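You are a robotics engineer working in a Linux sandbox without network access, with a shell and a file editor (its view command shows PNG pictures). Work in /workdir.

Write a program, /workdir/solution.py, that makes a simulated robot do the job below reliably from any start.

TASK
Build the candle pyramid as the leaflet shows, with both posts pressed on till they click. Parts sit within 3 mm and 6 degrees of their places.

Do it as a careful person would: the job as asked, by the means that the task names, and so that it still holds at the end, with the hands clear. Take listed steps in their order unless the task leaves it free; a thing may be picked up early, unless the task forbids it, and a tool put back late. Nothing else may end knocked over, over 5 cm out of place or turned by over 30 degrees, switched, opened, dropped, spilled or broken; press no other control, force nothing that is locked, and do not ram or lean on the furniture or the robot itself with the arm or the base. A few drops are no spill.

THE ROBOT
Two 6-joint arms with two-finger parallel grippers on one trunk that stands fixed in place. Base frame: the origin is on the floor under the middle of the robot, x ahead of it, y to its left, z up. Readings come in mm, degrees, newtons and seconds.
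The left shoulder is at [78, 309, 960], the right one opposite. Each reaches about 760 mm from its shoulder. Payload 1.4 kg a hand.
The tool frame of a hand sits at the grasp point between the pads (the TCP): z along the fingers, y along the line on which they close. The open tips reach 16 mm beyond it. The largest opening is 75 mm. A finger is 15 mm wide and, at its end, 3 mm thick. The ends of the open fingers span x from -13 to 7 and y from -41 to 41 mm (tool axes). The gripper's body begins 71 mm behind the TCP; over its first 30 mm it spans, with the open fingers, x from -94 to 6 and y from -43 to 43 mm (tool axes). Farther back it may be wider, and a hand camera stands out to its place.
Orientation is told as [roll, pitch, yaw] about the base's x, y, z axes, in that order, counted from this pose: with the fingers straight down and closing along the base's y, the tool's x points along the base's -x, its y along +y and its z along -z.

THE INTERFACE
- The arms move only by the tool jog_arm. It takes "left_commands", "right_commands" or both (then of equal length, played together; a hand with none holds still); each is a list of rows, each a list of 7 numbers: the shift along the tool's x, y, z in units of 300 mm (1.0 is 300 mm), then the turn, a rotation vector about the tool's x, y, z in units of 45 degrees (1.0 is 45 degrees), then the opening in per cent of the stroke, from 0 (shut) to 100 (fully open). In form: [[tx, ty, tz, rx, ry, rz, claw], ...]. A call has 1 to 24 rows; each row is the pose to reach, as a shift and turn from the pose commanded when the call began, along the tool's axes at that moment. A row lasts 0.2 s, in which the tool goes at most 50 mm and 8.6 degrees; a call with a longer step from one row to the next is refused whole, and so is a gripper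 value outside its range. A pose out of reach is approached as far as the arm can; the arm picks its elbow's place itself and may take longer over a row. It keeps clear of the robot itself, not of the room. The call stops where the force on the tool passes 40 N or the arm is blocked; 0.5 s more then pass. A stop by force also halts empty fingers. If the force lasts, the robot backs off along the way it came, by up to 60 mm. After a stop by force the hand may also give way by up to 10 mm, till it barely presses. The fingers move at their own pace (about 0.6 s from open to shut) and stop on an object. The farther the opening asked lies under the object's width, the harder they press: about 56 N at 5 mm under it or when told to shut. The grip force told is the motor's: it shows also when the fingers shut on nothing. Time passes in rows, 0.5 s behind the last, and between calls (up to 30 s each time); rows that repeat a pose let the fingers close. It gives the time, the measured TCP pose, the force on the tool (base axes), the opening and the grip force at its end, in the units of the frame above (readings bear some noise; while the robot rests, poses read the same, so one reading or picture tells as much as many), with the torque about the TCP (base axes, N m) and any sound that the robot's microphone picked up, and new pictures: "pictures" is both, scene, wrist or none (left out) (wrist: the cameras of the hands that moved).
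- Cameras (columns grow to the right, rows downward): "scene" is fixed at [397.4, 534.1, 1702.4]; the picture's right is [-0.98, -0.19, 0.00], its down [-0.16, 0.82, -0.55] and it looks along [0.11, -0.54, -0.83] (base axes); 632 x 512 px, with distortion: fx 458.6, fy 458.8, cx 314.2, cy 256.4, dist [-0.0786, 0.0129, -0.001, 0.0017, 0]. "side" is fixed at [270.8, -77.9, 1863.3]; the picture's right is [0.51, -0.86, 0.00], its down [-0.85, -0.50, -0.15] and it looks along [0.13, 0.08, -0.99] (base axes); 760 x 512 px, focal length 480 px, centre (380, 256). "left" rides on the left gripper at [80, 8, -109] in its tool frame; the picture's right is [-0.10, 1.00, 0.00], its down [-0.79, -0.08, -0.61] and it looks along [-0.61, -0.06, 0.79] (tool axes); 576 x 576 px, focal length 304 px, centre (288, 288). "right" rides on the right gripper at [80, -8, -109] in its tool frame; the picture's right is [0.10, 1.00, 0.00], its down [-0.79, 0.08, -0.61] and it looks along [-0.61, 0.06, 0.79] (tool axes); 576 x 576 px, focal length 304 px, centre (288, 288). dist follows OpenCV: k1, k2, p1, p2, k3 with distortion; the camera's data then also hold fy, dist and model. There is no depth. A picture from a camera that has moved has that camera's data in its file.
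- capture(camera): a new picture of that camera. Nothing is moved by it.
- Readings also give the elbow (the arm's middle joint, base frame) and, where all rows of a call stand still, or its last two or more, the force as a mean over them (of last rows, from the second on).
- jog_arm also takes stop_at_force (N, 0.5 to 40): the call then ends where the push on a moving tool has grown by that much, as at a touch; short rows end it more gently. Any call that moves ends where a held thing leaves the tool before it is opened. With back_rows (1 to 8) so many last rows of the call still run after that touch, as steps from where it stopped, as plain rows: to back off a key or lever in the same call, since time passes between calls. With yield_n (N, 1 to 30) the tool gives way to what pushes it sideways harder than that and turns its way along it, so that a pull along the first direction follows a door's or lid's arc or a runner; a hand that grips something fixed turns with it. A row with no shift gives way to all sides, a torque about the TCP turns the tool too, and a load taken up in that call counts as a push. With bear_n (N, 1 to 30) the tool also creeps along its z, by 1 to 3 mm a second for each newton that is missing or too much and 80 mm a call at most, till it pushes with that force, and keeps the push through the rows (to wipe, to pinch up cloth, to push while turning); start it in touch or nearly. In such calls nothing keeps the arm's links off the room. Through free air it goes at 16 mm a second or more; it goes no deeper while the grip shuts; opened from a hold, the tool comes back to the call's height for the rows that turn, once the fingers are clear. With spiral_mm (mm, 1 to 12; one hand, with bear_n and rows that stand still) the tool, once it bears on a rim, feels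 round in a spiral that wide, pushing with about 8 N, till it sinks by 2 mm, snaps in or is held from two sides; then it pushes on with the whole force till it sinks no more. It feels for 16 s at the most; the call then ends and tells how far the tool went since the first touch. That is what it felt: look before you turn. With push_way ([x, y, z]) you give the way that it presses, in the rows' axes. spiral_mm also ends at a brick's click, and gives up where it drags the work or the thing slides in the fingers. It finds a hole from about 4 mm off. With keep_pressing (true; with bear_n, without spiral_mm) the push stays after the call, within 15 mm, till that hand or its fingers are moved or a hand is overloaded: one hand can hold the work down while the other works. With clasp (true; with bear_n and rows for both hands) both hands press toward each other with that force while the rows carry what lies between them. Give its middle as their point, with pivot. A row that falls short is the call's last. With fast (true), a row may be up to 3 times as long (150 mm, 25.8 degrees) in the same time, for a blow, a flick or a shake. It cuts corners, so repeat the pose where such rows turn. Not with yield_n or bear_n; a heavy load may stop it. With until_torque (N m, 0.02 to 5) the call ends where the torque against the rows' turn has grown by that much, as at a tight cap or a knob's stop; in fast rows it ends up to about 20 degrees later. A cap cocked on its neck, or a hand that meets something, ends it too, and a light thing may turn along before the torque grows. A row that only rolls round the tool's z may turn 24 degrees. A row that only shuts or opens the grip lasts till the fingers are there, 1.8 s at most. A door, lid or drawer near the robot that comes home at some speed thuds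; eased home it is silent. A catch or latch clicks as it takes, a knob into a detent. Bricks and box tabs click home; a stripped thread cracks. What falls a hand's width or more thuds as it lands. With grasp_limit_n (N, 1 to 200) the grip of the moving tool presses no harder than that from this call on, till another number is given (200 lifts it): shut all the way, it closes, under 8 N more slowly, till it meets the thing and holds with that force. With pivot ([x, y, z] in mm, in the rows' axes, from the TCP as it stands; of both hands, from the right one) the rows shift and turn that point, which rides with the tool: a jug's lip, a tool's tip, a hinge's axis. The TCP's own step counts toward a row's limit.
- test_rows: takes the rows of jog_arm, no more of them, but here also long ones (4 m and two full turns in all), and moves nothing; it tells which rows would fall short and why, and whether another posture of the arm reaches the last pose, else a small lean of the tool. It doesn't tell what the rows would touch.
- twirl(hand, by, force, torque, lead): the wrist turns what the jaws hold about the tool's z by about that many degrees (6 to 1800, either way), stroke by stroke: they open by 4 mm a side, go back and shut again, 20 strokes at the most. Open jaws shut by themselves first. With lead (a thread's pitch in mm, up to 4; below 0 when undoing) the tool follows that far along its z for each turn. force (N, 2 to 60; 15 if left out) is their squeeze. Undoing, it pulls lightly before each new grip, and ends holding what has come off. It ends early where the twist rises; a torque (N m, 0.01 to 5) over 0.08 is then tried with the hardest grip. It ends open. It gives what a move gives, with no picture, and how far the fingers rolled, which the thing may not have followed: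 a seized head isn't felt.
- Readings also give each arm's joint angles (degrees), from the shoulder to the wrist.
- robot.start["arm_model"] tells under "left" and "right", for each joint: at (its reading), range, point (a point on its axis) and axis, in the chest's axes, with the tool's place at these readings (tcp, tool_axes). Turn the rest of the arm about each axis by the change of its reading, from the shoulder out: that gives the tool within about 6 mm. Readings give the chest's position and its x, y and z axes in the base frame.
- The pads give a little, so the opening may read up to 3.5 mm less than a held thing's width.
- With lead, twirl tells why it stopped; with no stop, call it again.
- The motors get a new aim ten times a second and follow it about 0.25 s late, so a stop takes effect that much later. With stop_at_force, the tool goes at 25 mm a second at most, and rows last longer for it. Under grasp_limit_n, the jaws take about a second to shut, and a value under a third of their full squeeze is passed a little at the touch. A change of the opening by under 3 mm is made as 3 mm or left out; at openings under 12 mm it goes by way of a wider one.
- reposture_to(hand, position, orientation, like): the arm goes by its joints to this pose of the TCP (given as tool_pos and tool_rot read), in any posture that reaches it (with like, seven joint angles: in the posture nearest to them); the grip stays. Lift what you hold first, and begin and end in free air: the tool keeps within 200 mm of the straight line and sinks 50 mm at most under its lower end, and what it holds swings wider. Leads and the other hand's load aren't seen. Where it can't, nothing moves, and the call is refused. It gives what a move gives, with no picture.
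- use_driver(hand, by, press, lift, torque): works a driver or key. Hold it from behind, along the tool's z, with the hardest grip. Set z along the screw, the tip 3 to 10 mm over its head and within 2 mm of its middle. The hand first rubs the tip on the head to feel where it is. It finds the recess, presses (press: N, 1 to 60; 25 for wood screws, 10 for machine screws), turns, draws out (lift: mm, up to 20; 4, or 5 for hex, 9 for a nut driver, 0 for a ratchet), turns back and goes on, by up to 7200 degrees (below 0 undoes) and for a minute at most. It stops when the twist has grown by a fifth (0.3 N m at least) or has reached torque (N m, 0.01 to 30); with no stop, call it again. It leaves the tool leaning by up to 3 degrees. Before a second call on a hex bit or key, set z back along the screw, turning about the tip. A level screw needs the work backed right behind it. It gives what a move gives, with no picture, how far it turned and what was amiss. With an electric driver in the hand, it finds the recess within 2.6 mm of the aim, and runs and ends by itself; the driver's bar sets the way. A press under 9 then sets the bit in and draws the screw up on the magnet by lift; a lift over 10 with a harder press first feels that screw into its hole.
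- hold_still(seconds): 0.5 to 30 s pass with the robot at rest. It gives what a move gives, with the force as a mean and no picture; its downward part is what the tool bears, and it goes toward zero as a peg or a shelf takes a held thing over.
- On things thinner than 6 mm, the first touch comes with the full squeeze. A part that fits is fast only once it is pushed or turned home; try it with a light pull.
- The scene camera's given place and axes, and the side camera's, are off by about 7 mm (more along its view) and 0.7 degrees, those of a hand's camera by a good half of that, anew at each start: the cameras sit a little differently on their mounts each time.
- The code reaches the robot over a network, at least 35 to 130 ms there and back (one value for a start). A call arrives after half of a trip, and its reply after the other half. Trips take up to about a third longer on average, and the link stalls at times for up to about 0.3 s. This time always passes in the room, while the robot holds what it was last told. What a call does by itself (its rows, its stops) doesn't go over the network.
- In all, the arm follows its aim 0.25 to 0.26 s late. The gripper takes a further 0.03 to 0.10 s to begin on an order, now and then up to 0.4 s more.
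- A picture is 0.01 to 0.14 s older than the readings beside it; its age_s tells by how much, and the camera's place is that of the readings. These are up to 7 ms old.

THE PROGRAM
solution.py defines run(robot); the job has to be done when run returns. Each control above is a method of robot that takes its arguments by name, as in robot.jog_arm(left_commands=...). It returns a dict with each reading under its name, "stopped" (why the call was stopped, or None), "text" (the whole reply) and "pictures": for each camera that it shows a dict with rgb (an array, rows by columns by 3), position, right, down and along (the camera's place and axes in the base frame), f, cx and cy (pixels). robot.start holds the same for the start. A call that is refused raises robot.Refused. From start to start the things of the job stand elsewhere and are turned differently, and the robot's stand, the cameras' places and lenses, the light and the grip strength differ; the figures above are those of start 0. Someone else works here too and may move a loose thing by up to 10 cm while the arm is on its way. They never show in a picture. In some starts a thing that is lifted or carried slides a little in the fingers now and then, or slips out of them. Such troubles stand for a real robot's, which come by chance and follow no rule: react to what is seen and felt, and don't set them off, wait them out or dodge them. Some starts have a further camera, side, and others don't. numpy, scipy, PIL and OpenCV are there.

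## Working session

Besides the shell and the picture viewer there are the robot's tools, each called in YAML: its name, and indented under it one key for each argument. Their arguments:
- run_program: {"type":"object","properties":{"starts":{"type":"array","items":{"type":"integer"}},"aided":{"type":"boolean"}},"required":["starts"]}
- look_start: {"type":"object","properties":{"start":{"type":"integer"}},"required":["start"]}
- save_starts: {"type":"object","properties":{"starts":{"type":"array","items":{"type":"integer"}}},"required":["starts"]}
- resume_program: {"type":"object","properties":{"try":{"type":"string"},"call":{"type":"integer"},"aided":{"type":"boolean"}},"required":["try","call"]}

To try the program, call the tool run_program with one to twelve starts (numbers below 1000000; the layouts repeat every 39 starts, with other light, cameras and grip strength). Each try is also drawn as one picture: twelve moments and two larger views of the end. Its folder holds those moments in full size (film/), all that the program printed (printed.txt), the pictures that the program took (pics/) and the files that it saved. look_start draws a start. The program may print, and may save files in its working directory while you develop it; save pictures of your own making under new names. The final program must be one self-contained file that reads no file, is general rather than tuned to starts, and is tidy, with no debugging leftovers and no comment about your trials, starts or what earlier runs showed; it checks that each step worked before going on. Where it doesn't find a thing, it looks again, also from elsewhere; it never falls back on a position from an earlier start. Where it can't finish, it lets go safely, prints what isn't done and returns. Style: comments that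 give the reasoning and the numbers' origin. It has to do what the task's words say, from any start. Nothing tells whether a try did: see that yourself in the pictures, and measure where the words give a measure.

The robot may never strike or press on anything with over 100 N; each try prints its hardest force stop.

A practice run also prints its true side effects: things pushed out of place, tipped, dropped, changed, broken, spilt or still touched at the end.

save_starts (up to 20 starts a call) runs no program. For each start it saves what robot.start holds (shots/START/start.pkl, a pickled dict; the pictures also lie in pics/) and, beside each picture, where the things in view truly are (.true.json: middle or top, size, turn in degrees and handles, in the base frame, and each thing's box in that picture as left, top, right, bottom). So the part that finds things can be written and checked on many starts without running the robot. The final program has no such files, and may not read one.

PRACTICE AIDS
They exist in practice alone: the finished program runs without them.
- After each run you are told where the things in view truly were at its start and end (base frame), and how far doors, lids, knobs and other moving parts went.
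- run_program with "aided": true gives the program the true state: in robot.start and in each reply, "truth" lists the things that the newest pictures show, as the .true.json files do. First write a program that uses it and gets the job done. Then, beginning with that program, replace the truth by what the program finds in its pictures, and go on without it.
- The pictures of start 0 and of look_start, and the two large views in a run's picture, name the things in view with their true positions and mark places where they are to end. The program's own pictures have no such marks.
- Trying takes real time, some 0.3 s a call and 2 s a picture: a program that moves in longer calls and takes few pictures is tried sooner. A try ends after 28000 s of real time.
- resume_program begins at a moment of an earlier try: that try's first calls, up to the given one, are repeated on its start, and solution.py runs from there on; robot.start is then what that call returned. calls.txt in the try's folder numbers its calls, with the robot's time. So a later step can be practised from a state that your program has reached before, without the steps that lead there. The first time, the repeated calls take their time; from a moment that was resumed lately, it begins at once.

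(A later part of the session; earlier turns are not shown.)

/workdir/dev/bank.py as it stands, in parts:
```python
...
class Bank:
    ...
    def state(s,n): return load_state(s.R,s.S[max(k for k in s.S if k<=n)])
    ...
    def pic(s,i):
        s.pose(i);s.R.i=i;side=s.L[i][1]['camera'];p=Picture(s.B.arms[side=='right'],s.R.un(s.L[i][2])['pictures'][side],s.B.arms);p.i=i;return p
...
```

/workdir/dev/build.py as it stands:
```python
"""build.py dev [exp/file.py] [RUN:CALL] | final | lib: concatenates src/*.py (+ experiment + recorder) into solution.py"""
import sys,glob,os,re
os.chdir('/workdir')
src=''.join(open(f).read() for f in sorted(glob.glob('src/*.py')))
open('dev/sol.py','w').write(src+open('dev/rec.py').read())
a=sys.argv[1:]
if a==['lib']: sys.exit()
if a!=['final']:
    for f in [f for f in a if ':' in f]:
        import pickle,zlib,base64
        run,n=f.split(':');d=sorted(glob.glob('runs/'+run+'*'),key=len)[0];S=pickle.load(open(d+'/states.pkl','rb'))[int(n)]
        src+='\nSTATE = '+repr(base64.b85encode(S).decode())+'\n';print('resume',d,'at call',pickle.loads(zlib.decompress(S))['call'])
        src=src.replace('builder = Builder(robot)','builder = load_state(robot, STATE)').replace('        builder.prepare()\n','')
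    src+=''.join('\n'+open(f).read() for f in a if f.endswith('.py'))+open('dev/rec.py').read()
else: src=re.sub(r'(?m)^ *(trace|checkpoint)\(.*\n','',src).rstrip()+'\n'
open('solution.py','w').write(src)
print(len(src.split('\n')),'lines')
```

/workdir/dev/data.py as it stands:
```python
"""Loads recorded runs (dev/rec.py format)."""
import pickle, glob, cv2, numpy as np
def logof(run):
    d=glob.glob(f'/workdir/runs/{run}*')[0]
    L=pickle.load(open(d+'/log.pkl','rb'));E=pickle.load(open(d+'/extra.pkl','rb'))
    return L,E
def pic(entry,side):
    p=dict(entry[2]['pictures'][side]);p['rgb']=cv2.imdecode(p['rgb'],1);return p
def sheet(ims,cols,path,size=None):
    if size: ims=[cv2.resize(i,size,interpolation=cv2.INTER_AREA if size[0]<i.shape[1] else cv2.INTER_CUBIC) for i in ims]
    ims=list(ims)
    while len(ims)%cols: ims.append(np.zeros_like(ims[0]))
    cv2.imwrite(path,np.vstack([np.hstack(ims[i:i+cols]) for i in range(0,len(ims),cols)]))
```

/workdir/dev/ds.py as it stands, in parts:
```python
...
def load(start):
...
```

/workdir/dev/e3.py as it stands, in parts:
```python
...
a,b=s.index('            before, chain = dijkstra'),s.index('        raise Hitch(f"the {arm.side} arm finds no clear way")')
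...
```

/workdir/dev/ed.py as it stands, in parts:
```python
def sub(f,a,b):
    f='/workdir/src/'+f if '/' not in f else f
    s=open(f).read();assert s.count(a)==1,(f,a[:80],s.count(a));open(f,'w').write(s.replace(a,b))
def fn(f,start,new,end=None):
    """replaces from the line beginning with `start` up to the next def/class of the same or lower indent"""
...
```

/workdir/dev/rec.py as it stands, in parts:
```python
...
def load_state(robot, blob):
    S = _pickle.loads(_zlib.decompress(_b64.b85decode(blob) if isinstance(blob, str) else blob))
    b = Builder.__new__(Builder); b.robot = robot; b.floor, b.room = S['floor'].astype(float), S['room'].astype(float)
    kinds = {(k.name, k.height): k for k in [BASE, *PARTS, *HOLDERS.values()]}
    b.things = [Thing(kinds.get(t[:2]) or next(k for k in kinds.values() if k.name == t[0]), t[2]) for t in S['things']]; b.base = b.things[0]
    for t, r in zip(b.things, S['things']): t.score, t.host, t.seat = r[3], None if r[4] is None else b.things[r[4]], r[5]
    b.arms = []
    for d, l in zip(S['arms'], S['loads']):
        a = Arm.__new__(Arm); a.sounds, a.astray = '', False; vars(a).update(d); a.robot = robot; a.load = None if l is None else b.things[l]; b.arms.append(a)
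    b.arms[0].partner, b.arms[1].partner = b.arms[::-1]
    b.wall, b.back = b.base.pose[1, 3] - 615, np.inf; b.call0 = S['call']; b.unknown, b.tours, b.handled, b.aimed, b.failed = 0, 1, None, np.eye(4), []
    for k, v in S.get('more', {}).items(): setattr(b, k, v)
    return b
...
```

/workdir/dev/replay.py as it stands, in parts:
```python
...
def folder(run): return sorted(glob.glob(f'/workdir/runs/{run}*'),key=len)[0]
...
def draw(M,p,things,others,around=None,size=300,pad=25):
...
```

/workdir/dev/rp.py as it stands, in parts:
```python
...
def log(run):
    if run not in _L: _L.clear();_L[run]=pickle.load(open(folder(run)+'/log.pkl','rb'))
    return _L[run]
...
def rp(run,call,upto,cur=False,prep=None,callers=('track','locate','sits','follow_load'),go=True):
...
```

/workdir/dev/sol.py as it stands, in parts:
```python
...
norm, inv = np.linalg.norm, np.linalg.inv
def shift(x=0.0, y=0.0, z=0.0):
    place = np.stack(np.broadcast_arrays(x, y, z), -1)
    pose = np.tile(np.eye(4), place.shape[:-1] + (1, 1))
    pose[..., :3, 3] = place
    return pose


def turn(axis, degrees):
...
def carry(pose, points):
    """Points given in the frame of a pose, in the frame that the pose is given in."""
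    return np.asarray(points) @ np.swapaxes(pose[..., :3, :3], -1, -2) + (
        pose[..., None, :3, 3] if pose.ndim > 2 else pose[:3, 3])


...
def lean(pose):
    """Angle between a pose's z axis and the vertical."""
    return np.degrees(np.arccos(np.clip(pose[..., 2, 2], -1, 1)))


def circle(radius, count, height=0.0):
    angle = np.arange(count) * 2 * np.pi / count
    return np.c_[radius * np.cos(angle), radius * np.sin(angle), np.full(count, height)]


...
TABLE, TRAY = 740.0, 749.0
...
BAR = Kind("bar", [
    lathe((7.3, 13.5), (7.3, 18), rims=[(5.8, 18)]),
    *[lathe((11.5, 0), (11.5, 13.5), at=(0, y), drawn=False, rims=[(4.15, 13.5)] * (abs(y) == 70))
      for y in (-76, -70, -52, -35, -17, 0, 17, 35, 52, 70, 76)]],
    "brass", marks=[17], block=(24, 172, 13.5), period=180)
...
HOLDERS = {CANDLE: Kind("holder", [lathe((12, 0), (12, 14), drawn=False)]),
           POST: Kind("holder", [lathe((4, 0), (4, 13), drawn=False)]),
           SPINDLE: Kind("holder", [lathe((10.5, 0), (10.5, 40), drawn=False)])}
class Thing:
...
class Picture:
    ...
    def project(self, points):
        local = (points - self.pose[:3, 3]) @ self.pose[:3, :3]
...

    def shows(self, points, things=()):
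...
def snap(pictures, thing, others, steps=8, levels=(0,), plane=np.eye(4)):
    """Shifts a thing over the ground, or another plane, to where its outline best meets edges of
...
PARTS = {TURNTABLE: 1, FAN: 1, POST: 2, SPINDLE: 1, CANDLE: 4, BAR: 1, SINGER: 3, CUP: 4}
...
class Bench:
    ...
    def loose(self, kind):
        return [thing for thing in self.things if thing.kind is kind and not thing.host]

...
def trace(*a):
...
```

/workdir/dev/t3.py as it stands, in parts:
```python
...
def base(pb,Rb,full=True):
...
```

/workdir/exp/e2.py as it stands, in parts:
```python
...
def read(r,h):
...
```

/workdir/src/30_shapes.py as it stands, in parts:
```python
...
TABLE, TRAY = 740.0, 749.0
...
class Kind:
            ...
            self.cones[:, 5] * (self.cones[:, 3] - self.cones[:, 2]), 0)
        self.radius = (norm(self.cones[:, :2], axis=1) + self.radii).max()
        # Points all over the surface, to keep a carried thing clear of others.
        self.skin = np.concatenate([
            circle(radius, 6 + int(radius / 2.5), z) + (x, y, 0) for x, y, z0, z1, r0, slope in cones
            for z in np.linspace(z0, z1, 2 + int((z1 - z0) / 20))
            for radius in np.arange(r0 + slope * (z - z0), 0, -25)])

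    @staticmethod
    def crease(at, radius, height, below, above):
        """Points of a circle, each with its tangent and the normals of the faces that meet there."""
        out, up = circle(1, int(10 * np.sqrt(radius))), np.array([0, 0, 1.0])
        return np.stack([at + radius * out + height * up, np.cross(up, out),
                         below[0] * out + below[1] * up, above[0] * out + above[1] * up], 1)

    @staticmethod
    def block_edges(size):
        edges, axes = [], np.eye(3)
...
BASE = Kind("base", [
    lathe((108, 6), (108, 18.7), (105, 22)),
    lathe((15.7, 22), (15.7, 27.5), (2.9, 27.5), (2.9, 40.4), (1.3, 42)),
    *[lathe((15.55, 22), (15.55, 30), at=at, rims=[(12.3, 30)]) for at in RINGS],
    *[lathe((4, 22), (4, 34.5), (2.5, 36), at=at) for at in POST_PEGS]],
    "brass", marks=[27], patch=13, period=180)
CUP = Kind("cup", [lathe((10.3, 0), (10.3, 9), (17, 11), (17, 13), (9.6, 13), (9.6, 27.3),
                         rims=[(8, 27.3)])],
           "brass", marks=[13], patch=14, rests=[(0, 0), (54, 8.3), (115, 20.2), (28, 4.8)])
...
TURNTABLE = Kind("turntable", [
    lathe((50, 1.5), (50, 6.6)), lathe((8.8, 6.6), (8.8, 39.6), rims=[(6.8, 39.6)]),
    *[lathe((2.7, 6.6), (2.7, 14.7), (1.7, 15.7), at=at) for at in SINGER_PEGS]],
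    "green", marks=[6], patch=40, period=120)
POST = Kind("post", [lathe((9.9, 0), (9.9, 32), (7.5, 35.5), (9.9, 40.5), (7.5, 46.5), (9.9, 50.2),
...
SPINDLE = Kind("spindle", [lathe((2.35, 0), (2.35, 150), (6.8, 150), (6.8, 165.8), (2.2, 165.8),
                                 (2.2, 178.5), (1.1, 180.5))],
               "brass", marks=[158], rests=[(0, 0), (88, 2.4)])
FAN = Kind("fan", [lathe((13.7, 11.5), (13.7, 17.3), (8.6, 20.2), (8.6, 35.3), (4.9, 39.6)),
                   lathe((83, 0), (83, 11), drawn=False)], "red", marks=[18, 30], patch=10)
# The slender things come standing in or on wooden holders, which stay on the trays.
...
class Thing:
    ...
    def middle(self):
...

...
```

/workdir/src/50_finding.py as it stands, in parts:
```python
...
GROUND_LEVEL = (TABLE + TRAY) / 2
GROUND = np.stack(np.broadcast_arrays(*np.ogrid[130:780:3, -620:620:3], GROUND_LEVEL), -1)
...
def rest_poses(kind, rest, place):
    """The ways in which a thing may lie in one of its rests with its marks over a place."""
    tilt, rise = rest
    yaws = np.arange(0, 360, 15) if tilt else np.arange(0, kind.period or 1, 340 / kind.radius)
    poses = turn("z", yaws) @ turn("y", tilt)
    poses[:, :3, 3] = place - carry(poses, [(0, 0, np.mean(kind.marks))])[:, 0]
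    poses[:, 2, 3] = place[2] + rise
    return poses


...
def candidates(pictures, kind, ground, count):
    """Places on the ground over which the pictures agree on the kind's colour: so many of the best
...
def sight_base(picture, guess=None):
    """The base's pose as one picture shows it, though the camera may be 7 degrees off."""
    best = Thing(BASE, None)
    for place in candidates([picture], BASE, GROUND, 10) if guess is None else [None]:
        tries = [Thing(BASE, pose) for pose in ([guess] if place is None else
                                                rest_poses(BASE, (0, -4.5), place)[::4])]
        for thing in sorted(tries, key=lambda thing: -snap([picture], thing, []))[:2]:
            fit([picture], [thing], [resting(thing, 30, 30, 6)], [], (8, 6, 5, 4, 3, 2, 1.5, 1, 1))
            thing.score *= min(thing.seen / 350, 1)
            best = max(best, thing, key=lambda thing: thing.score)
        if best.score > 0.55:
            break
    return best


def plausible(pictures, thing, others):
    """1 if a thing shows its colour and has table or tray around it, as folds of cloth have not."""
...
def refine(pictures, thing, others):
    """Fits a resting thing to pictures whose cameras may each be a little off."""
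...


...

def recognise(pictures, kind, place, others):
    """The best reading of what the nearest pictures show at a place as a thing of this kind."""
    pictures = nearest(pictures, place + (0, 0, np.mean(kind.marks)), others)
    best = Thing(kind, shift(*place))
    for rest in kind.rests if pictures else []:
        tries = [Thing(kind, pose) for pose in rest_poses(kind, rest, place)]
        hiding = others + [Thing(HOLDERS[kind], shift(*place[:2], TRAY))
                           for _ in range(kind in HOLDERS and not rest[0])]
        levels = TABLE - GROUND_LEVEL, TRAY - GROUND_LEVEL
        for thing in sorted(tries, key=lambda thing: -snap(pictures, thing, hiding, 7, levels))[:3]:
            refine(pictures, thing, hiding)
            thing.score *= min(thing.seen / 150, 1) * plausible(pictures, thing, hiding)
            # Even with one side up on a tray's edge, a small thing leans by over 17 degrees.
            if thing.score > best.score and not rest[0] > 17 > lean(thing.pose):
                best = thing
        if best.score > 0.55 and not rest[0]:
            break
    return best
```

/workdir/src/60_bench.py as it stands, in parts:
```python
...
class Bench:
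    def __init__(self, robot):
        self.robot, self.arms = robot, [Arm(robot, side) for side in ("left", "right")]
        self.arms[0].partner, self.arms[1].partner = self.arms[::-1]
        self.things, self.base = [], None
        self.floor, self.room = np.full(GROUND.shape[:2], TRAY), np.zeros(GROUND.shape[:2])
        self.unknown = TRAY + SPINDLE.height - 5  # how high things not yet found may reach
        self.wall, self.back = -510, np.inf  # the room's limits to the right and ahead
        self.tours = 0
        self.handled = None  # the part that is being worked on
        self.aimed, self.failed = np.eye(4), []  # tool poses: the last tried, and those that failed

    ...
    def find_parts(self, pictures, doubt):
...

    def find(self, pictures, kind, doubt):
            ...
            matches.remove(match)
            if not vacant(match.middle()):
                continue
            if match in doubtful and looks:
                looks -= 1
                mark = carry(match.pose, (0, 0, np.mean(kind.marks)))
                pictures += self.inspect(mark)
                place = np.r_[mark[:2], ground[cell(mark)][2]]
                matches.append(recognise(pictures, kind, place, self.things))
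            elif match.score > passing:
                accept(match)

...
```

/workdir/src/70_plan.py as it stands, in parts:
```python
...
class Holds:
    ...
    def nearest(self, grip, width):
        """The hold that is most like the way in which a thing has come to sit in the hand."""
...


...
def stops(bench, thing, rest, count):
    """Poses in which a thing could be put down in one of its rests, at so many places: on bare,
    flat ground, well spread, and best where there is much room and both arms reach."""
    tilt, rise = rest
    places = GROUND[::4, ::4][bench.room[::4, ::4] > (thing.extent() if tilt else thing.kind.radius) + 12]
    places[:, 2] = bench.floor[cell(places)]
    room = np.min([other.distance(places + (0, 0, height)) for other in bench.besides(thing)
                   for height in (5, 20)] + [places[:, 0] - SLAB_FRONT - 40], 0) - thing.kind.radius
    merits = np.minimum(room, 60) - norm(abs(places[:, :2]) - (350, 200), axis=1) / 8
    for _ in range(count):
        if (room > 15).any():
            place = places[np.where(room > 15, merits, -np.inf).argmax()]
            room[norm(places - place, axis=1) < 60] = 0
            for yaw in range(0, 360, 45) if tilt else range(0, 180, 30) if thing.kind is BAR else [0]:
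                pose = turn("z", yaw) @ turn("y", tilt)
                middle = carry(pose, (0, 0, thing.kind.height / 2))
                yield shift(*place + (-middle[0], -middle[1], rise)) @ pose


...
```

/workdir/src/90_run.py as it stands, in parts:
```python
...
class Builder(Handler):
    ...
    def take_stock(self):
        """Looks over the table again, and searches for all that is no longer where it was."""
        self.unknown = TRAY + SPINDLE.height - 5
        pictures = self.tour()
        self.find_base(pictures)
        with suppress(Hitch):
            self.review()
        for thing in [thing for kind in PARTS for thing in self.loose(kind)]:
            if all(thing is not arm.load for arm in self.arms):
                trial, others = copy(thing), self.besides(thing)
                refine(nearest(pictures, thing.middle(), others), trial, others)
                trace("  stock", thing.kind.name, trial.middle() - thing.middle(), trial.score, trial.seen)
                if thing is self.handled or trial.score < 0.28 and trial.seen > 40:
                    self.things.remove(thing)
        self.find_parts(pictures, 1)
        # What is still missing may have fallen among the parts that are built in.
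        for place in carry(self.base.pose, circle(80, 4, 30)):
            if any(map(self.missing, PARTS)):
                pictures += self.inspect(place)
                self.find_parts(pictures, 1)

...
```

```bash
cd /workdir/dev; grep -n "rests\|rest\b" ../src/*.py | cut -c1-170; grep -n "rests" *.py | grep -v "^sol.py" | cut -c1-60 | awk -F: '{print $1}' | sort -u | tr '\n' ' '
```

```text
../src/20_arm.py:48:    rest = turn("z", -sweep) @ turn("y", -np.degrees(pitch)) @ flange
../src/20_arm.py:49:    roll = np.degrees(np.arctan2(rest[..., 2, 1], rest[..., 1, 1]))
../src/20_arm.py:165:    def follow(self, path, pace, rest=0):
../src/20_arm.py:179:        self.send(aims[1:] + aims[-1:] * rest)
../src/20_arm.py:222:        few joints as possible steer, each in one direction, and the others are left at rest."""
../src/20_arm.py:239:        rest = self.q + self.strain(point, 2)
../src/20_arm.py:240:        ramp = self.rows_between(rest, self.q + self.strain(point, newtons), 42)
../src/20_arm.py:242:            self.send([rest, *ramp, ramp[-1], ramp[-1], *ramp[-2::-1], rest])
../src/30_shapes.py:35:    rests are the leans at which it may lie, each with the origin's height over the ground."""
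../src/30_shapes.py:37:    def __init__(self, name, pieces, colour=None, marks=(), patch=6, rests=((0, 0),), block=None,
../src/30_shapes.py:39:        self.name, self.colour, self.marks, self.patch, self.rests = name, colour, marks, patch, rests
../src/30_shapes.py:120:           "brass", marks=[13], patch=14, rests=[(0, 0), (54, 8.3), (115, 20.2), (28, 4.8)])
../src/30_shapes.py:123:              "red", marks=[6, 18], patch=9, rests=[(0, 0), (90, 9.5), (60, 8.2)])
../src/30_shapes.py:125:              "brass", marks=[24, 40, 56], rests=[(0, 0), (90, 7)])
../src/30_shapes.py:132:            "wood", marks=[60, 90, 120, 145], rests=[(0, 0), (90, 9.9), (12, 1)])
../src/30_shapes.py:140:               "brass", marks=[158], rests=[(0, 0), (88, 2.4)])
../src/40_vision.py:139:    nearest = min(norm(picture.pose[:3, 3] - thing.middle()) for picture in pictures)
../src/40_vision.py:140:    shifts = np.arange(-steps, steps + 1) * nearest / 180
../src/50_finding.py:88:def rest_poses(kind, rest, place):
../src/50_finding.py:89:    """The ways in which a thing may lie in one of its rests with its marks over a place."""
../src/50_finding.py:90:    tilt, rise = rest
../src/50_finding.py:99:    """The mover for a thing that rests on the ground; one that stands is close to level."""
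../src/50_finding.py:108:    for marks in [kind.marks] + [[rise] for tilt, rise in kind.rests if tilt > 85 and kind is not CUP]:
../src/50_finding.py:151:def nearest(pictures, point, others):
../src/50_finding.py:158:    """The best reading of what the nearest pictures show at a place as a thing of this kind."""
../src/50_finding.py:159:    pictures = nearest(pictures, place + (0, 0, np.mean(kind.marks)), others)
../src/50_finding.py:161:    for rest in kind.rests if pictures else []:
../src/50_finding.py:162:        tries = [Thing(kind, pose) for pose in rest_poses(kind, rest, place)]
../src/50_finding.py:164:                           for _ in range(kind in HOLDERS and not rest[0])]
../src/50_finding.py:170:            if thing.score > best.score and not rest[0] > 17 > lean(thing.pose):
../src/50_finding.py:172:        if best.score > 0.55 and not rest[0]:
../src/60_bench.py:141:    def travel(self, arm, goal, rest=3):
../src/60_bench.py:145:        arm.follow([goal], 36, rest)
../src/60_bench.py:149:            self.travel(arm, PARKED, rest=0)
../src/60_bench.py:314:        """Tells trays from table by colour; hidden ground is taken to be like the nearest seen."""
../src/70_plan.py:35:        pitches = range(-148, 149, 4) if len(kind.rests) > 1 else range(-40, 61, 4)
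../src/70_plan.py:50:    def nearest(self, grip, width):
../src/70_plan.py:117:def stops(bench, thing, rest, count):
../src/70_plan.py:118:    """Poses in which a thing could be put down in one of its rests, at so many places: on bare,
../src/70_plan.py:120:    tilt, rise = rest
../src/70_plan.py:151:    further = chain(stops(bench, thing, kind.rests[0], 30 * (kind is not SPINDLE)),
../src/70_plan.py:152:                    *[stops(bench, thing, rest, 10) for rest in kind.rests[1:3 if kind is CUP else 2]])
../src/80_job.py:164:            # The fan, once it is on, may hide all the rest.
../src/80_job.py:196:        """Sets the load on the ground and finds how it has come to rest."""
../src/80_job.py:268:        # The wrist rests while the foot enters, so that a chamfer can steer it.
../src/90_run.py:95:                    arm.hold = HOLDS[arm.load.kind].nearest(arm.grip, arm.width)
../src/90_run.py:103:        pictures, start = nearest(pictures, self.base.middle(), []), self.base.pose
../src/90_run.py:123:                refine(nearest(pictures, thing.middle(), others), trial, others)
../src/90_run.py:168:            for rest in arm.load.kind.rests if arm.load else []:
../src/90_run.py:171:                        self.put_down(arm, min(stops(self, arm.load, rest, 12), key=lambda pose: efforts(
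e1.py e3.py 
```

```bash
cd /workdir/dev; python - <<'E'
from ed import *
f='30_shapes.py'
sub(f,'''    rests are the leans at which it may lie, each with the origin's height over the ground."""

    def __init__(self, name, pieces, colour=None, marks=(), patch=6, rests=((0, 0),), block=None,
                 period=0):
        self.name, self.colour, self.marks, self.patch, self.rests = name, colour, marks, patch, rests
''','''    rests are the leans at which it lies on flat ground, and props typical ones at which it lies
    with one side up on something else."""

    def __init__(self, name, pieces, colour=None, marks=(), patch=6, rests=(0,), props=(),
                 block=None, period=0):
        self.name, self.colour, self.marks, self.patch = name, colour, marks, patch
        self.rests, self.props = rests, props
''')
sub(f,'''    @staticmethod
    def crease(''','''    def rise(self, tilt):
        """The origin's height over the ground at a lean."""
        return max(-carry(turn("y", tilt), self.skin)[:, 2].min(), 0)

    @staticmethod
    def crease(''')
sub(f,'rests=[(0, 0), (54, 8.3), (115, 20.2), (28, 4.8)])','rests=(0, 54, 115), props=[28])')
sub(f,'rests=[(0, 0), (90, 9.5), (60, 8.2)])','rests=(0, 90), props=[60])')
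sub(f,'rests=[(0, 0), (90, 7)])','rests=(0, 90))')
sub(f,'rests=[(0, 0), (90, 9.9), (12, 1)])','rests=(0, 90), props=[12])')
sub(f,'rests=[(0, 0), (88, 2.4)])','rests=(0, 88))')
sub(f,'"green", marks=[6], patch=40, period=120)','"green", marks=[6], patch=40, props=(12, 28), period=120)')
sub(f,'"red", marks=[18, 30], patch=10)','"red", marks=[18, 30], patch=10, props=[10])')
f='50_finding.py'
sub(f,'''def rest_poses(kind, rest, place):
    """The ways in which a thing may lie in one of its rests with its marks over a place."""
    tilt, rise = rest
''','''def rest_poses(kind, tilt, place):
    """The ways in which a thing may lie at a lean with its marks over a place."""
''')
sub(f,'place[2] + rise','place[2] + kind.rise(tilt)')
sub(f,'[[rise] for tilt, rise in kind.rests if tilt > 85 and kind is not CUP]','[[kind.rise(tilt)] for tilt in kind.rests if 85 < tilt < 95]')
sub(f,'rest_poses(BASE, (0, -4.5), place)[::4]','rest_poses(BASE, 0, np.r_[place[:2], TABLE])[::4]')
sub(f,'for rest in kind.rests if pictures else []:','for tilt in (*kind.rests, *kind.props) if pictures else []:')
sub(f,'rest_poses(kind, rest, place)]','rest_poses(kind, tilt, place)]')
sub(f,'and not rest[0])]','and not tilt)]')
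sub(f,'not rest[0] > 17 > lean','not tilt > 17 > lean')
sub(f,'0.55 and not rest[0]:','0.55 and not tilt:')
f='70_plan.py'
sub(f,'def stops(bench, thing, rest, count):','def stops(bench, thing, tilt, count):')
sub(f,'    tilt, rise = rest\n','')
sub(f,'-middle[1], rise))','-middle[1], thing.kind.rise(tilt)))')
sub(f,'''stops(bench, thing, kind.rests[0], 30 * (kind is not SPINDLE)),
                    *[stops(bench, thing, rest, 10) for rest in kind.rests[1:3 if kind is CUP else 2]])''','''stops(bench, thing, 0, 30 * (kind is not SPINDLE)),
                    *[stops(bench, thing, tilt, 10) for tilt in kind.rests[1:]])''')
sub('90_run.py','for rest in arm.load.kind.rests','for tilt in arm.load.kind.rests')
sub('90_run.py','stops(self, arm.load, rest, 12)','stops(self, arm.load, tilt, 12)')
E
python build.py lib; cat > d1.py <<'E'
from bank import *
print([(k.name,[(t,round(float(k.rise(t)),1)) for t in (*k.rests,*k.props)]) for k in PARTS])
K=Bank('034_start178');B=K.B=K.state(227);B.things.remove(B.loose(TURNTABLE)[0])
P=[K.pic(i) for i in K.caps if 242<i<=285];print(len(P))
tt=[(i,t) for i in range(242,300) for t in K.L[i][2].get('truth',[]) if t['name']=='turntable'];print(tt[0],carry(K.G,tt[0][1]['centre']))
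ground=GROUND.copy();ground[norm(GROUND-B.base.middle(),axis=2)<BASE.radius,2]+=22;ims=[]
for place in candidates(P,TURNTABLE,ground,13)[:5]:
    t0=time.time();m=recognise(P,TURNTABLE,place,B.things);print(place,m.middle(),lean(m.pose).round(1),round(m.score,2),m.seen,round(time.time()-t0,1))
    if len(ims)<8: ims+=[draw(sol,p,[m],B.things,m,330,40) for p in nearest(P,place+(0,0,6),B.things)]
sheet(ims,4,'../v/x.png')
E
python d1.py
```

```text
[('turntable', [(0, 0.0), (12, 8.9), (28, 22.1)]), ('fan', [(0, -0.0), (10, 14.4)]), ('post', [(0, -0.0), (90, 9.9), (12, 2.1)]), ('spindle', [(0, -0.0), (88, 2.3)]), ('candle', [(0, -0.0), (90, 7.0)]), ('bar', [(0, -0.0)]), ('singer', [(0, -0.0), (90, 9.5), (60, 8.2)]), ('cup', [(0, -0.0), (54, 8.3), (115, 20.9), (28, 4.8)])]
18
(242, {'name': 'turntable', 'centre': [466.0, -179.0, 776.0], 'size': [100.0, 100.0, 40.0], 'yaw': -85.0, 'tilt': 9, 'foot_top_z': [746.0, 806.0]}) [ 465.9 -178.7  776. ]
[ 472.  -182.   744.5] [ 465.5 -178.4  775.3] 8.7 0.69 1227 0.9
[ 637.  -503.   744.5] [ 619.9 -513.8  769. ] 7.1 0.21 1178 3.0
```

View /workdir/v/x.png

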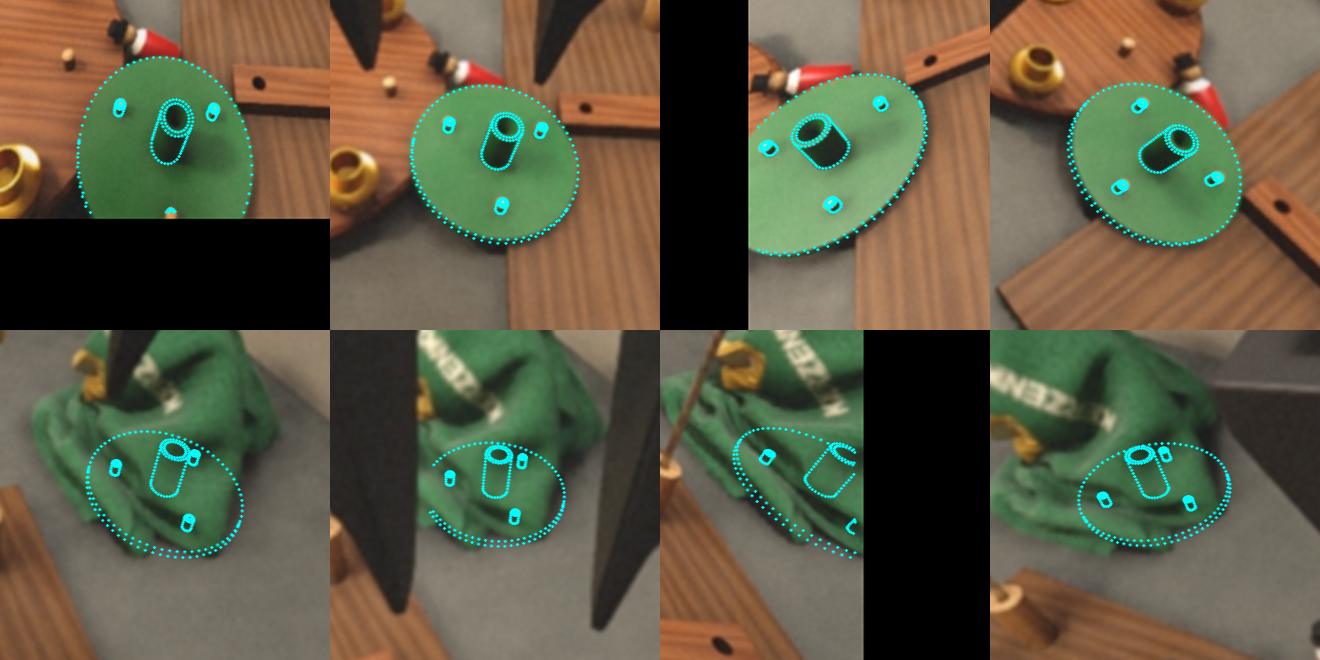

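```bash
cd /workdir/dev; sed -n 129,175p ../runs/034_start178/trace.txt | cut -c1-110; cat > d2.py <<'E'
from rp import *
def prep(M):
    r0=M.recognise
    def rec(P,k,place,o):
        m=r0(P,k,place,o);print(M.R.i,k.name,place,m.middle(),M.lean(m.pose).round(1),round(m.score,2),m.seen,file=sys.stderr);return m
    M.recognise=rec
np.set_printoptions(precision=1,suppress=True)
M=rp('034_start178',227,330,prep=prep)
E
python d2.py 2>&1 | head -30
```

```text
293   stock turntable [0.9 0.8 1.0] 0.08 1322
293   stock fan [-0.8 1.1 -0.1] 0.77 516
293   stock post [1.1 -0.7 -0.8] 0.64 986
293   stock post [-0.4 -0.5 -0.1] 0.68 829
293   stock spindle [1.3 -0.5 -0.7] 0.58 408
293   stock candle [0.1 0.2 -0.5] 0.72 221
293   stock candle [0.5 0.8 -0.8] 0.65 213
293   stock candle [0.3 0.1 -0.1] 0.62 226
293   stock candle [0.1 0.4 -0.6] 0.68 220
293   stock bar [0.1 -0.7 0.3] 0.69 867
293   stock singer [-0.9 -0.9 -0.5] 0.66 640
293   stock singer [-0.4 0.4 -0.1] 0.66 686
293   stock singer [-0.5 -0.3 -0.1] 0.63 586
346 == turntable call 346
346 HITCH a turntable is missing
389   turn 0.00 2.03
389   track 0.62
397   track 0.65
397   sits cup [0.0 0.7 0.2] 0.19 0.62 206
397   sits cup [1.5 0.4 -0.5] 1.46 0.53 141
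397   sits cup [1.0 0.4 -0.7] 2.08 0.60 283
397   sits cup [0.3 0.8 -1.1] 1.56 0.60 278
397   stock fan [-0.1 1.0 -0.2] 0.78 514
397   stock post [-0.1 0.3 0.1] 0.66 902
397   stock post [0.6 -0.1 -0.5] 0.62 988
397   stock spindle [0.9 0.1 -0.1] 0.72 331
397   stock candle [-0.7 0.8 1.7] 0.71 207
397   stock candle [-0.3 0.9 1.8] 0.66 226
397   stock candle [-0.0 1.2 1.9] 0.63 224
397   stock candle [-0.6 1.0 1.2] 0.64 226
397   stock bar [1.7 -1.2 -0.6] 0.70 864
397   stock singer [0.1 -0.0 -0.1] 0.58 679
397   stock singer [1.1 -0.9 -0.6] 0.68 685
397   stock singer [0.0 -0.3 -0.1] 0.64 654
453 == turntable call 453
453 HITCH a turntable is missing
496   turn 0.00 2.40
496   track 0.63
504   track 0.63
504   sits cup [0.0 0.7 0.2] 0.12 0.60 203
504   sits cup [1.6 0.5 -0.4] 1.98 0.54 140
504   sits cup [1.1 0.3 -0.9] 2.15 0.58 283
504   sits cup [0.4 0.9 -0.9] 1.64 0.58 279
504   stock fan [-0.3 0.9 -0.4] 0.76 514
504   stock post [-0.5 0.9 0.5] 0.67 844
504   stock post [0.3 0.1 0.1] 0.61 983
504   stock spindle [1.6 0.2 -0.5] 0.66 388
293 turntable [ 472.  -182.   744.5] [ 465.5 -178.7  775.4] 8.7 0.69 1227
293 turntable [ 637.  -503.   744.5] [ 626.1 -518.8  761. ] 0.6 0.1 1197
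299 turntable [ 466.4 -176.9  744.5] [ 467.3 -178.1  770.9] 5.1 0.4 1161
304 turntable [ 472.  -179.   744.5] [ 466.8 -178.3  772.4] 3.6 0.31 1194
304 turntable [ 637.  -506.   744.5] [ 619.4 -513.5  768.4] 1.4 0.18 955
309 turntable [ 467.1 -177.5  744.5] [ 467.5 -177.6  771.9] 3.3 0.29 1207
314 turntable [ 619.4 -513.9  744.5] [ 619.4 -513.5  769. ] 0.7 0.16 1270
319 turntable [ 472.  -179.   744.5] [ 467.3 -177.5  771.8] 3.5 0.28 1211
319 turntable [ 637.  -506.   744.5] [ 641.  -513.2  769.9] 1.3 0.06 1218
325 turntable [ 467.6 -176.7  744.5] [ 467.4 -177.6  771.5] 2.9 0.28 1155
330 turntable [ 472.  -182.   744.5] [ 467.3 -177.4  771.6] 2.8 0.32 1187
330 turntable [ 631.  -506.   744.5] [ 632.4 -513.1  770.8] 1.8 0.11 1040
```

```bash
cd /workdir/dev; python - <<'E'
from ed import *
fn('50_finding.py','def recognise(','''def recognise(pictures, kind, place, others, hunch=None):
    """The best reading of what the nearest pictures show at a place as a thing of this kind.
    hunch is the pose in which other pictures seemed to show it."""
    pictures = nearest(pictures, place + (0, 0, np.mean(kind.marks)), others)
    best, levels = Thing(kind, shift(*place)), (TABLE - GROUND_LEVEL, TRAY - GROUND_LEVEL)
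    for tilt in (*kind.rests, *kind.props) if pictures else []:
        hiding = others + [Thing(HOLDERS[kind], shift(*place[:2], TRAY))
                           for _ in range(kind in HOLDERS and not tilt)]
        tries = [Thing(kind, pose) for pose in rest_poses(kind, tilt, place)]
        tries = sorted(tries, key=lambda thing: -snap(pictures, thing, hiding, 7, levels))[:3]
        for thing in tries + [Thing(kind, hunch)] * (hunch is not None and not tilt):
            refine(pictures, thing, hiding)
            thing.score *= min(thing.seen / 150, 1) * plausible(pictures, thing, hiding)
            # Even with one side up on a tray's edge, a small thing leans by over 17 degrees.
            if thing.score > best.score and not tilt > 17 > lean(thing.pose):
                best = thing
        if best.score > 0.55 and not tilt:
            break
    return best
''')
sub('60_bench.py','recognise(pictures, kind, place, self.things))\n','recognise(pictures, kind, place, self.things, match.pose))\n')
sub('60_bench.py','''        self.tours = 0
''','''        self.tours, self.vacated = 0, []  # the places from which things have gone
''')
sub('90_run.py','''                    self.things.remove(thing)
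        self.find_parts(pictures, 1)
        # What is still missing may have fallen among the parts that are built in.
        for place in carry(self.base.pose, circle(80, 4, 30)):
''','''                    self.things.remove(thing)
                    self.vacated.insert(0, np.r_[thing.middle()[:2], TRAY + 10])
        self.find_parts(pictures, 1)
        # What is still missing may be where it was after all, or lie among the parts built in.
        for place in [*self.vacated[:4], *carry(self.base.pose, circle(80, 4, 30))]:
''')
sub('./rec.py',"    b.wall, b.back =","    b.vacated = []\n    b.wall, b.back =")
E
python build.py lib; cat > d3.py <<'E'
from bank import *
K=Bank('034_start178');B=K.B=K.state(227);B.things.remove(B.loose(TURNTABLE)[0])
P=[K.pic(i) for i in K.caps if 242<i<=299]
m=recognise(P[:18],TURNTABLE,np.array([472,-182,744.5]),B.things)
for h in (None,m.pose):
    r=recognise(P,TURNTABLE,np.array([466.4,-176.9,744.5]),B.things,h);print(r.middle(),lean(r.pose),r.score)
for run in ['031_start0','031_start1']+['034_start%d'%s for s in (158,162,169,174,193)]:
    L=pickle.load(open(folder(run)+'/log.pkl','rb'));T=L[-1][2]['truth'];b=[t for t in T if t['name']=='pyramid base'][0];Bi=inv(shift(*b['centre'][:2],740)@turn('z',(b['yaw']+90+90)%180-90))
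    print(run,b['yaw'],[(t['name'][:5],carry(Bi,t['centre']).round(1).tolist(),t['tilt'],t['size']) if t['name']=='fan wheel' else (t['name'][:5],carry(Bi,t['centre']).round(1).tolist(),t['tilt']) for t in T if t['name'] in('turntable','cross bar','spindle','fan wheel')])
E
python d3.py
```

```text
[ 466.  -178.5  775.9] 8.666967767638463 0.4842638767713621
[ 466.  -178.5  775.9] 8.628414833471268 0.6751478040540541
031_start0 -90.0 [('turnt', [1.0, 0.0, 48.0], 0), ('cross', [0.0, 0.0, 181.0], 0), ('spind', [-1.0, 0.0, 138.0], 1), ('fan w', [-2.0, 1.0, 232.0], 1, [166.0, 159.0, 39.0])]
031_start1 179.0 [('turnt', [-0.0, 0.0, 48.0], 0), ('cross', [0.0, -1.0, 181.0], 0), ('spind', [0.0, -1.0, 138.0], 1), ('fan w', [1.0, -2.0, 232.0], 1, [166.0, 159.0, 39.0])]
034_start158 -90.0 [('turnt', [0.0, -1.0, 48.0], 0), ('cross', [1.0, -1.0, 181.0], 0), ('spind', [1.0, -1.0, 138.0], 1), ('fan w', [2.0, 0.0, 232.0], 1, [166.0, 159.0, 39.0])]
034_start162 -90.0 [('turnt', [0.0, 0.0, 48.0], 0), ('cross', [1.0, -1.0, 181.0], 0), ('spind', [1.0, -1.0, 138.0], 1), ('fan w', [2.0, -2.0, 232.0], 1, [166.0, 159.0, 39.0])]
034_start169 -92.0 [('turnt', [0.0, -0.0, 48.0], 0), ('cross', [1.0, 0.0, 181.0], 0), ('spind', [1.0, 0.0, 138.0], 1), ('fan w', [3.0, -0.9, 232.0], 1, [166.0, 159.0, 39.0])]
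034_start174 -89.0 [('turnt', [1.0, -0.0, 48.0], 0), ('cross', [0.0, 1.0, 181.0], 0), ('spind', [0.0, 1.0, 138.0], 1), ('fan w', [-2.0, 2.0, 232.0], 1, [166.0, 159.0, 39.0])]
034_start193 -93.0 [('turnt', [0.0, 0.0, 48.0], 0), ('cross', [1.0, 0.1, 181.0], 0), ('spind', [1.0, 0.1, 138.0], 1), ('fan w', [2.9, 1.2, 232.0], 1, [166.0, 159.0, 39.0])]
```

```bash
cd /workdir; for r in 158 162 169 174 193; do echo == $r; grep "sits \(post\|bar\|spindle\|fan\)" runs/034_start$r/trace.txt | cut -c1-70 | awk '{$2="";print}' | paste -sd'|' | sed 's/  */ /g'; done; cd dev; cat > d4.py <<'E'
from bank import *
ims=[]
K=Bank('034_start193');tr=open(K.d+'/trace.txt').read().split('\n')
n=[int(l.split()[0]) for l in tr if 'plan spindle' in l][0];B=K.B=K.state(n);bar=[t for t in B.things if t.kind is BAR][0]
for i in [c for c in K.caps if c>n-6]:
    p=K.pic(i);c=carry(bar.pose,(0,0,18));px,d=p.project(c)
    if p.shows(c[None])[0] and d<260 and len(ims)<12:
        im=draw(sol,p,[],[],c+np.r_[circle(22,8,-10),circle(22,8,25)],300,0);cv2.putText(im,f'{i} {d:.0f}',(3,14),0,.45,(255,255,255),1);ims.append(im)
sheet(ims,6,'../v/x.png')
E
python d4.py
```

```text
== 158
629 post [-2.0 1.9 -0.8] 0.30 0.56 368|669 post [-0.9 -0.6 -0.2] 0.68 0.47 459|705 bar [-0.8 0.4 0.6] 0.85 0.59 405|747 spindle [2.8 3.7 -0.2] 1.07 0.62 188|756 spindle [-0.6 -0.8 -1.0] 0.94 0.63 204|788 fan [-1.0 1.2 0.6] 1.33 0.64 248|798 fan [0.0 0.0 -0.0] 0.00 0.00 0|798 post [-0.0 -0.1 -0.5] 0.02 0.51 368|798 post [-0.5 -0.1 -0.4] 0.40 0.54 286|798 spindle [0.1 -1.1 0.3] 0.77 0.59 147|798 bar [0.4 -0.5 -0.3] 1.82 0.67 164
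== 162
775 post [1.7 0.2 -1.1] 1.29 0.55 328|818 post [1.2 -0.8 -0.4] 0.62 0.50 360|853 bar [-0.2 -0.3 0.5] 0.22 0.60 378|941 spindle [-1.5 -0.9 -0.3] 0.93 0.62 194|1007 post [0.1 -0.0 0.5] 0.16 0.50 199|1007 post [0.3 -0.1 0.3] 0.28 0.59 136|1007 spindle [-0.7 -1.1 -0.3] 1.13 0.59 156|1007 bar [0.6 1.2 0.3] 0.41 0.62 247|1070 post [-0.1 -0.2 0.2] 0.02 0.54 201|1070 post [1.5 -0.4 -0.5] 0.83 0.60 116|1070 spindle [-1.1 -1.0 -0.6] 0.77 0.62 162|1070 bar [-0.1 0.7 -0.1] 0.20 0.60 256|1095 fan [-0.8 1.1 0.8] 0.38 0.61 240|1104 fan [0.0 -0.0 0.0] 0.00 0.00 0|1104 post [-0.1 0.2 -0.1] 0.25 0.59 319|1104 post [0.8 -0.2 -0.6] 0.74 0.56 132|1104 spindle [-0.5 0.8 0.2] 0.42 0.67 98|1104 bar [-0.5 1.1 -0.0] 2.02 0.67 84
== 169
774 post [-2.1 1.4 -0.4] 0.42 0.62 413|810 post [-2.0 -1.9 -0.7] 1.34 0.53 376|849 bar [-0.0 0.4 0.8] 0.24 0.66 425|1011 post [0.1 0.1 -0.3] 0.14 0.53 329|1011 post [0.1 0.1 -0.2] 0.29 0.56 321|1011 bar [0.1 0.4 0.1] 0.10 0.61 362|1117 post [0.2 -0.1 -0.2] 0.21 0.54 277|1117 post [0.2 0.1 -0.9] 0.17 0.50 184|1117 bar [0.1 0.5 -0.0] 0.34 0.55 310|1169 spindle [-0.1 0.5 -0.4] 0.50 0.69 175|1204 fan [0.1 -0.0 -0.1] 0.74 0.54 244|1215 fan [-0.3 0.2 0.8] 0.89 0.08 22|1215 post [0.1 -0.0 -0.2] 0.19 0.57 355|1215 post [-0.7 0.3 -0.4] 0.54 0.61 158|1215 spindle [0.9 1.1 0.2] 0.65 0.74 111|1215 bar [0.3 0.2 0.1] 0.20 0.74 175
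== 174
571 post [0.2 -0.1 -0.2] 0.45 0.67 267|607 post [1.6 -1.5 -1.0] 0.24 0.62 277|640 bar [-0.2 0.1 -0.4] 1.20 0.68 409|680 spindle [0.2 0.2 -0.5] 0.61 0.67 158|714 fan [-1.0 0.6 0.9] 2.23 0.55 240|723 fan [0.6 0.4 -2.0] 0.93 0.16 2|723 post [-0.1 -0.3 -0.4] 0.17 0.55 339|723 post [0.3 0.5 -0.7] 0.19 0.60 320|723 spindle [0.3 -0.3 -0.8] 1.01 0.74 137|723 bar [0.2 1.0 0.7] 3.20 0.74 120
== 193
616 post [-0.3 1.1 -0.5] 0.22 0.62 289|659 post [-1.4 1.1 0.3] 0.61 0.70 334|697 bar [0.8 0.5 1.0] 1.15 0.69 397|738 spindle [0.2 -0.2 -0.6] 0.48 0.68 176|771 fan [-0.1 -1.5 0.9] 1.18 0.71 237|779 fan [0.0 -0.0 0.0] 0.00 0.00 0|779 post [-0.0 -0.1 -0.4] 0.03 0.59 279|779 post [0.0 -0.9 -1.0] 0.45 0.60 228|779 spindle [0.5 -0.4 -0.7] 0.54 0.70 90|779 bar [1.4 0.4 0.8] 3.33 0.71 134
```

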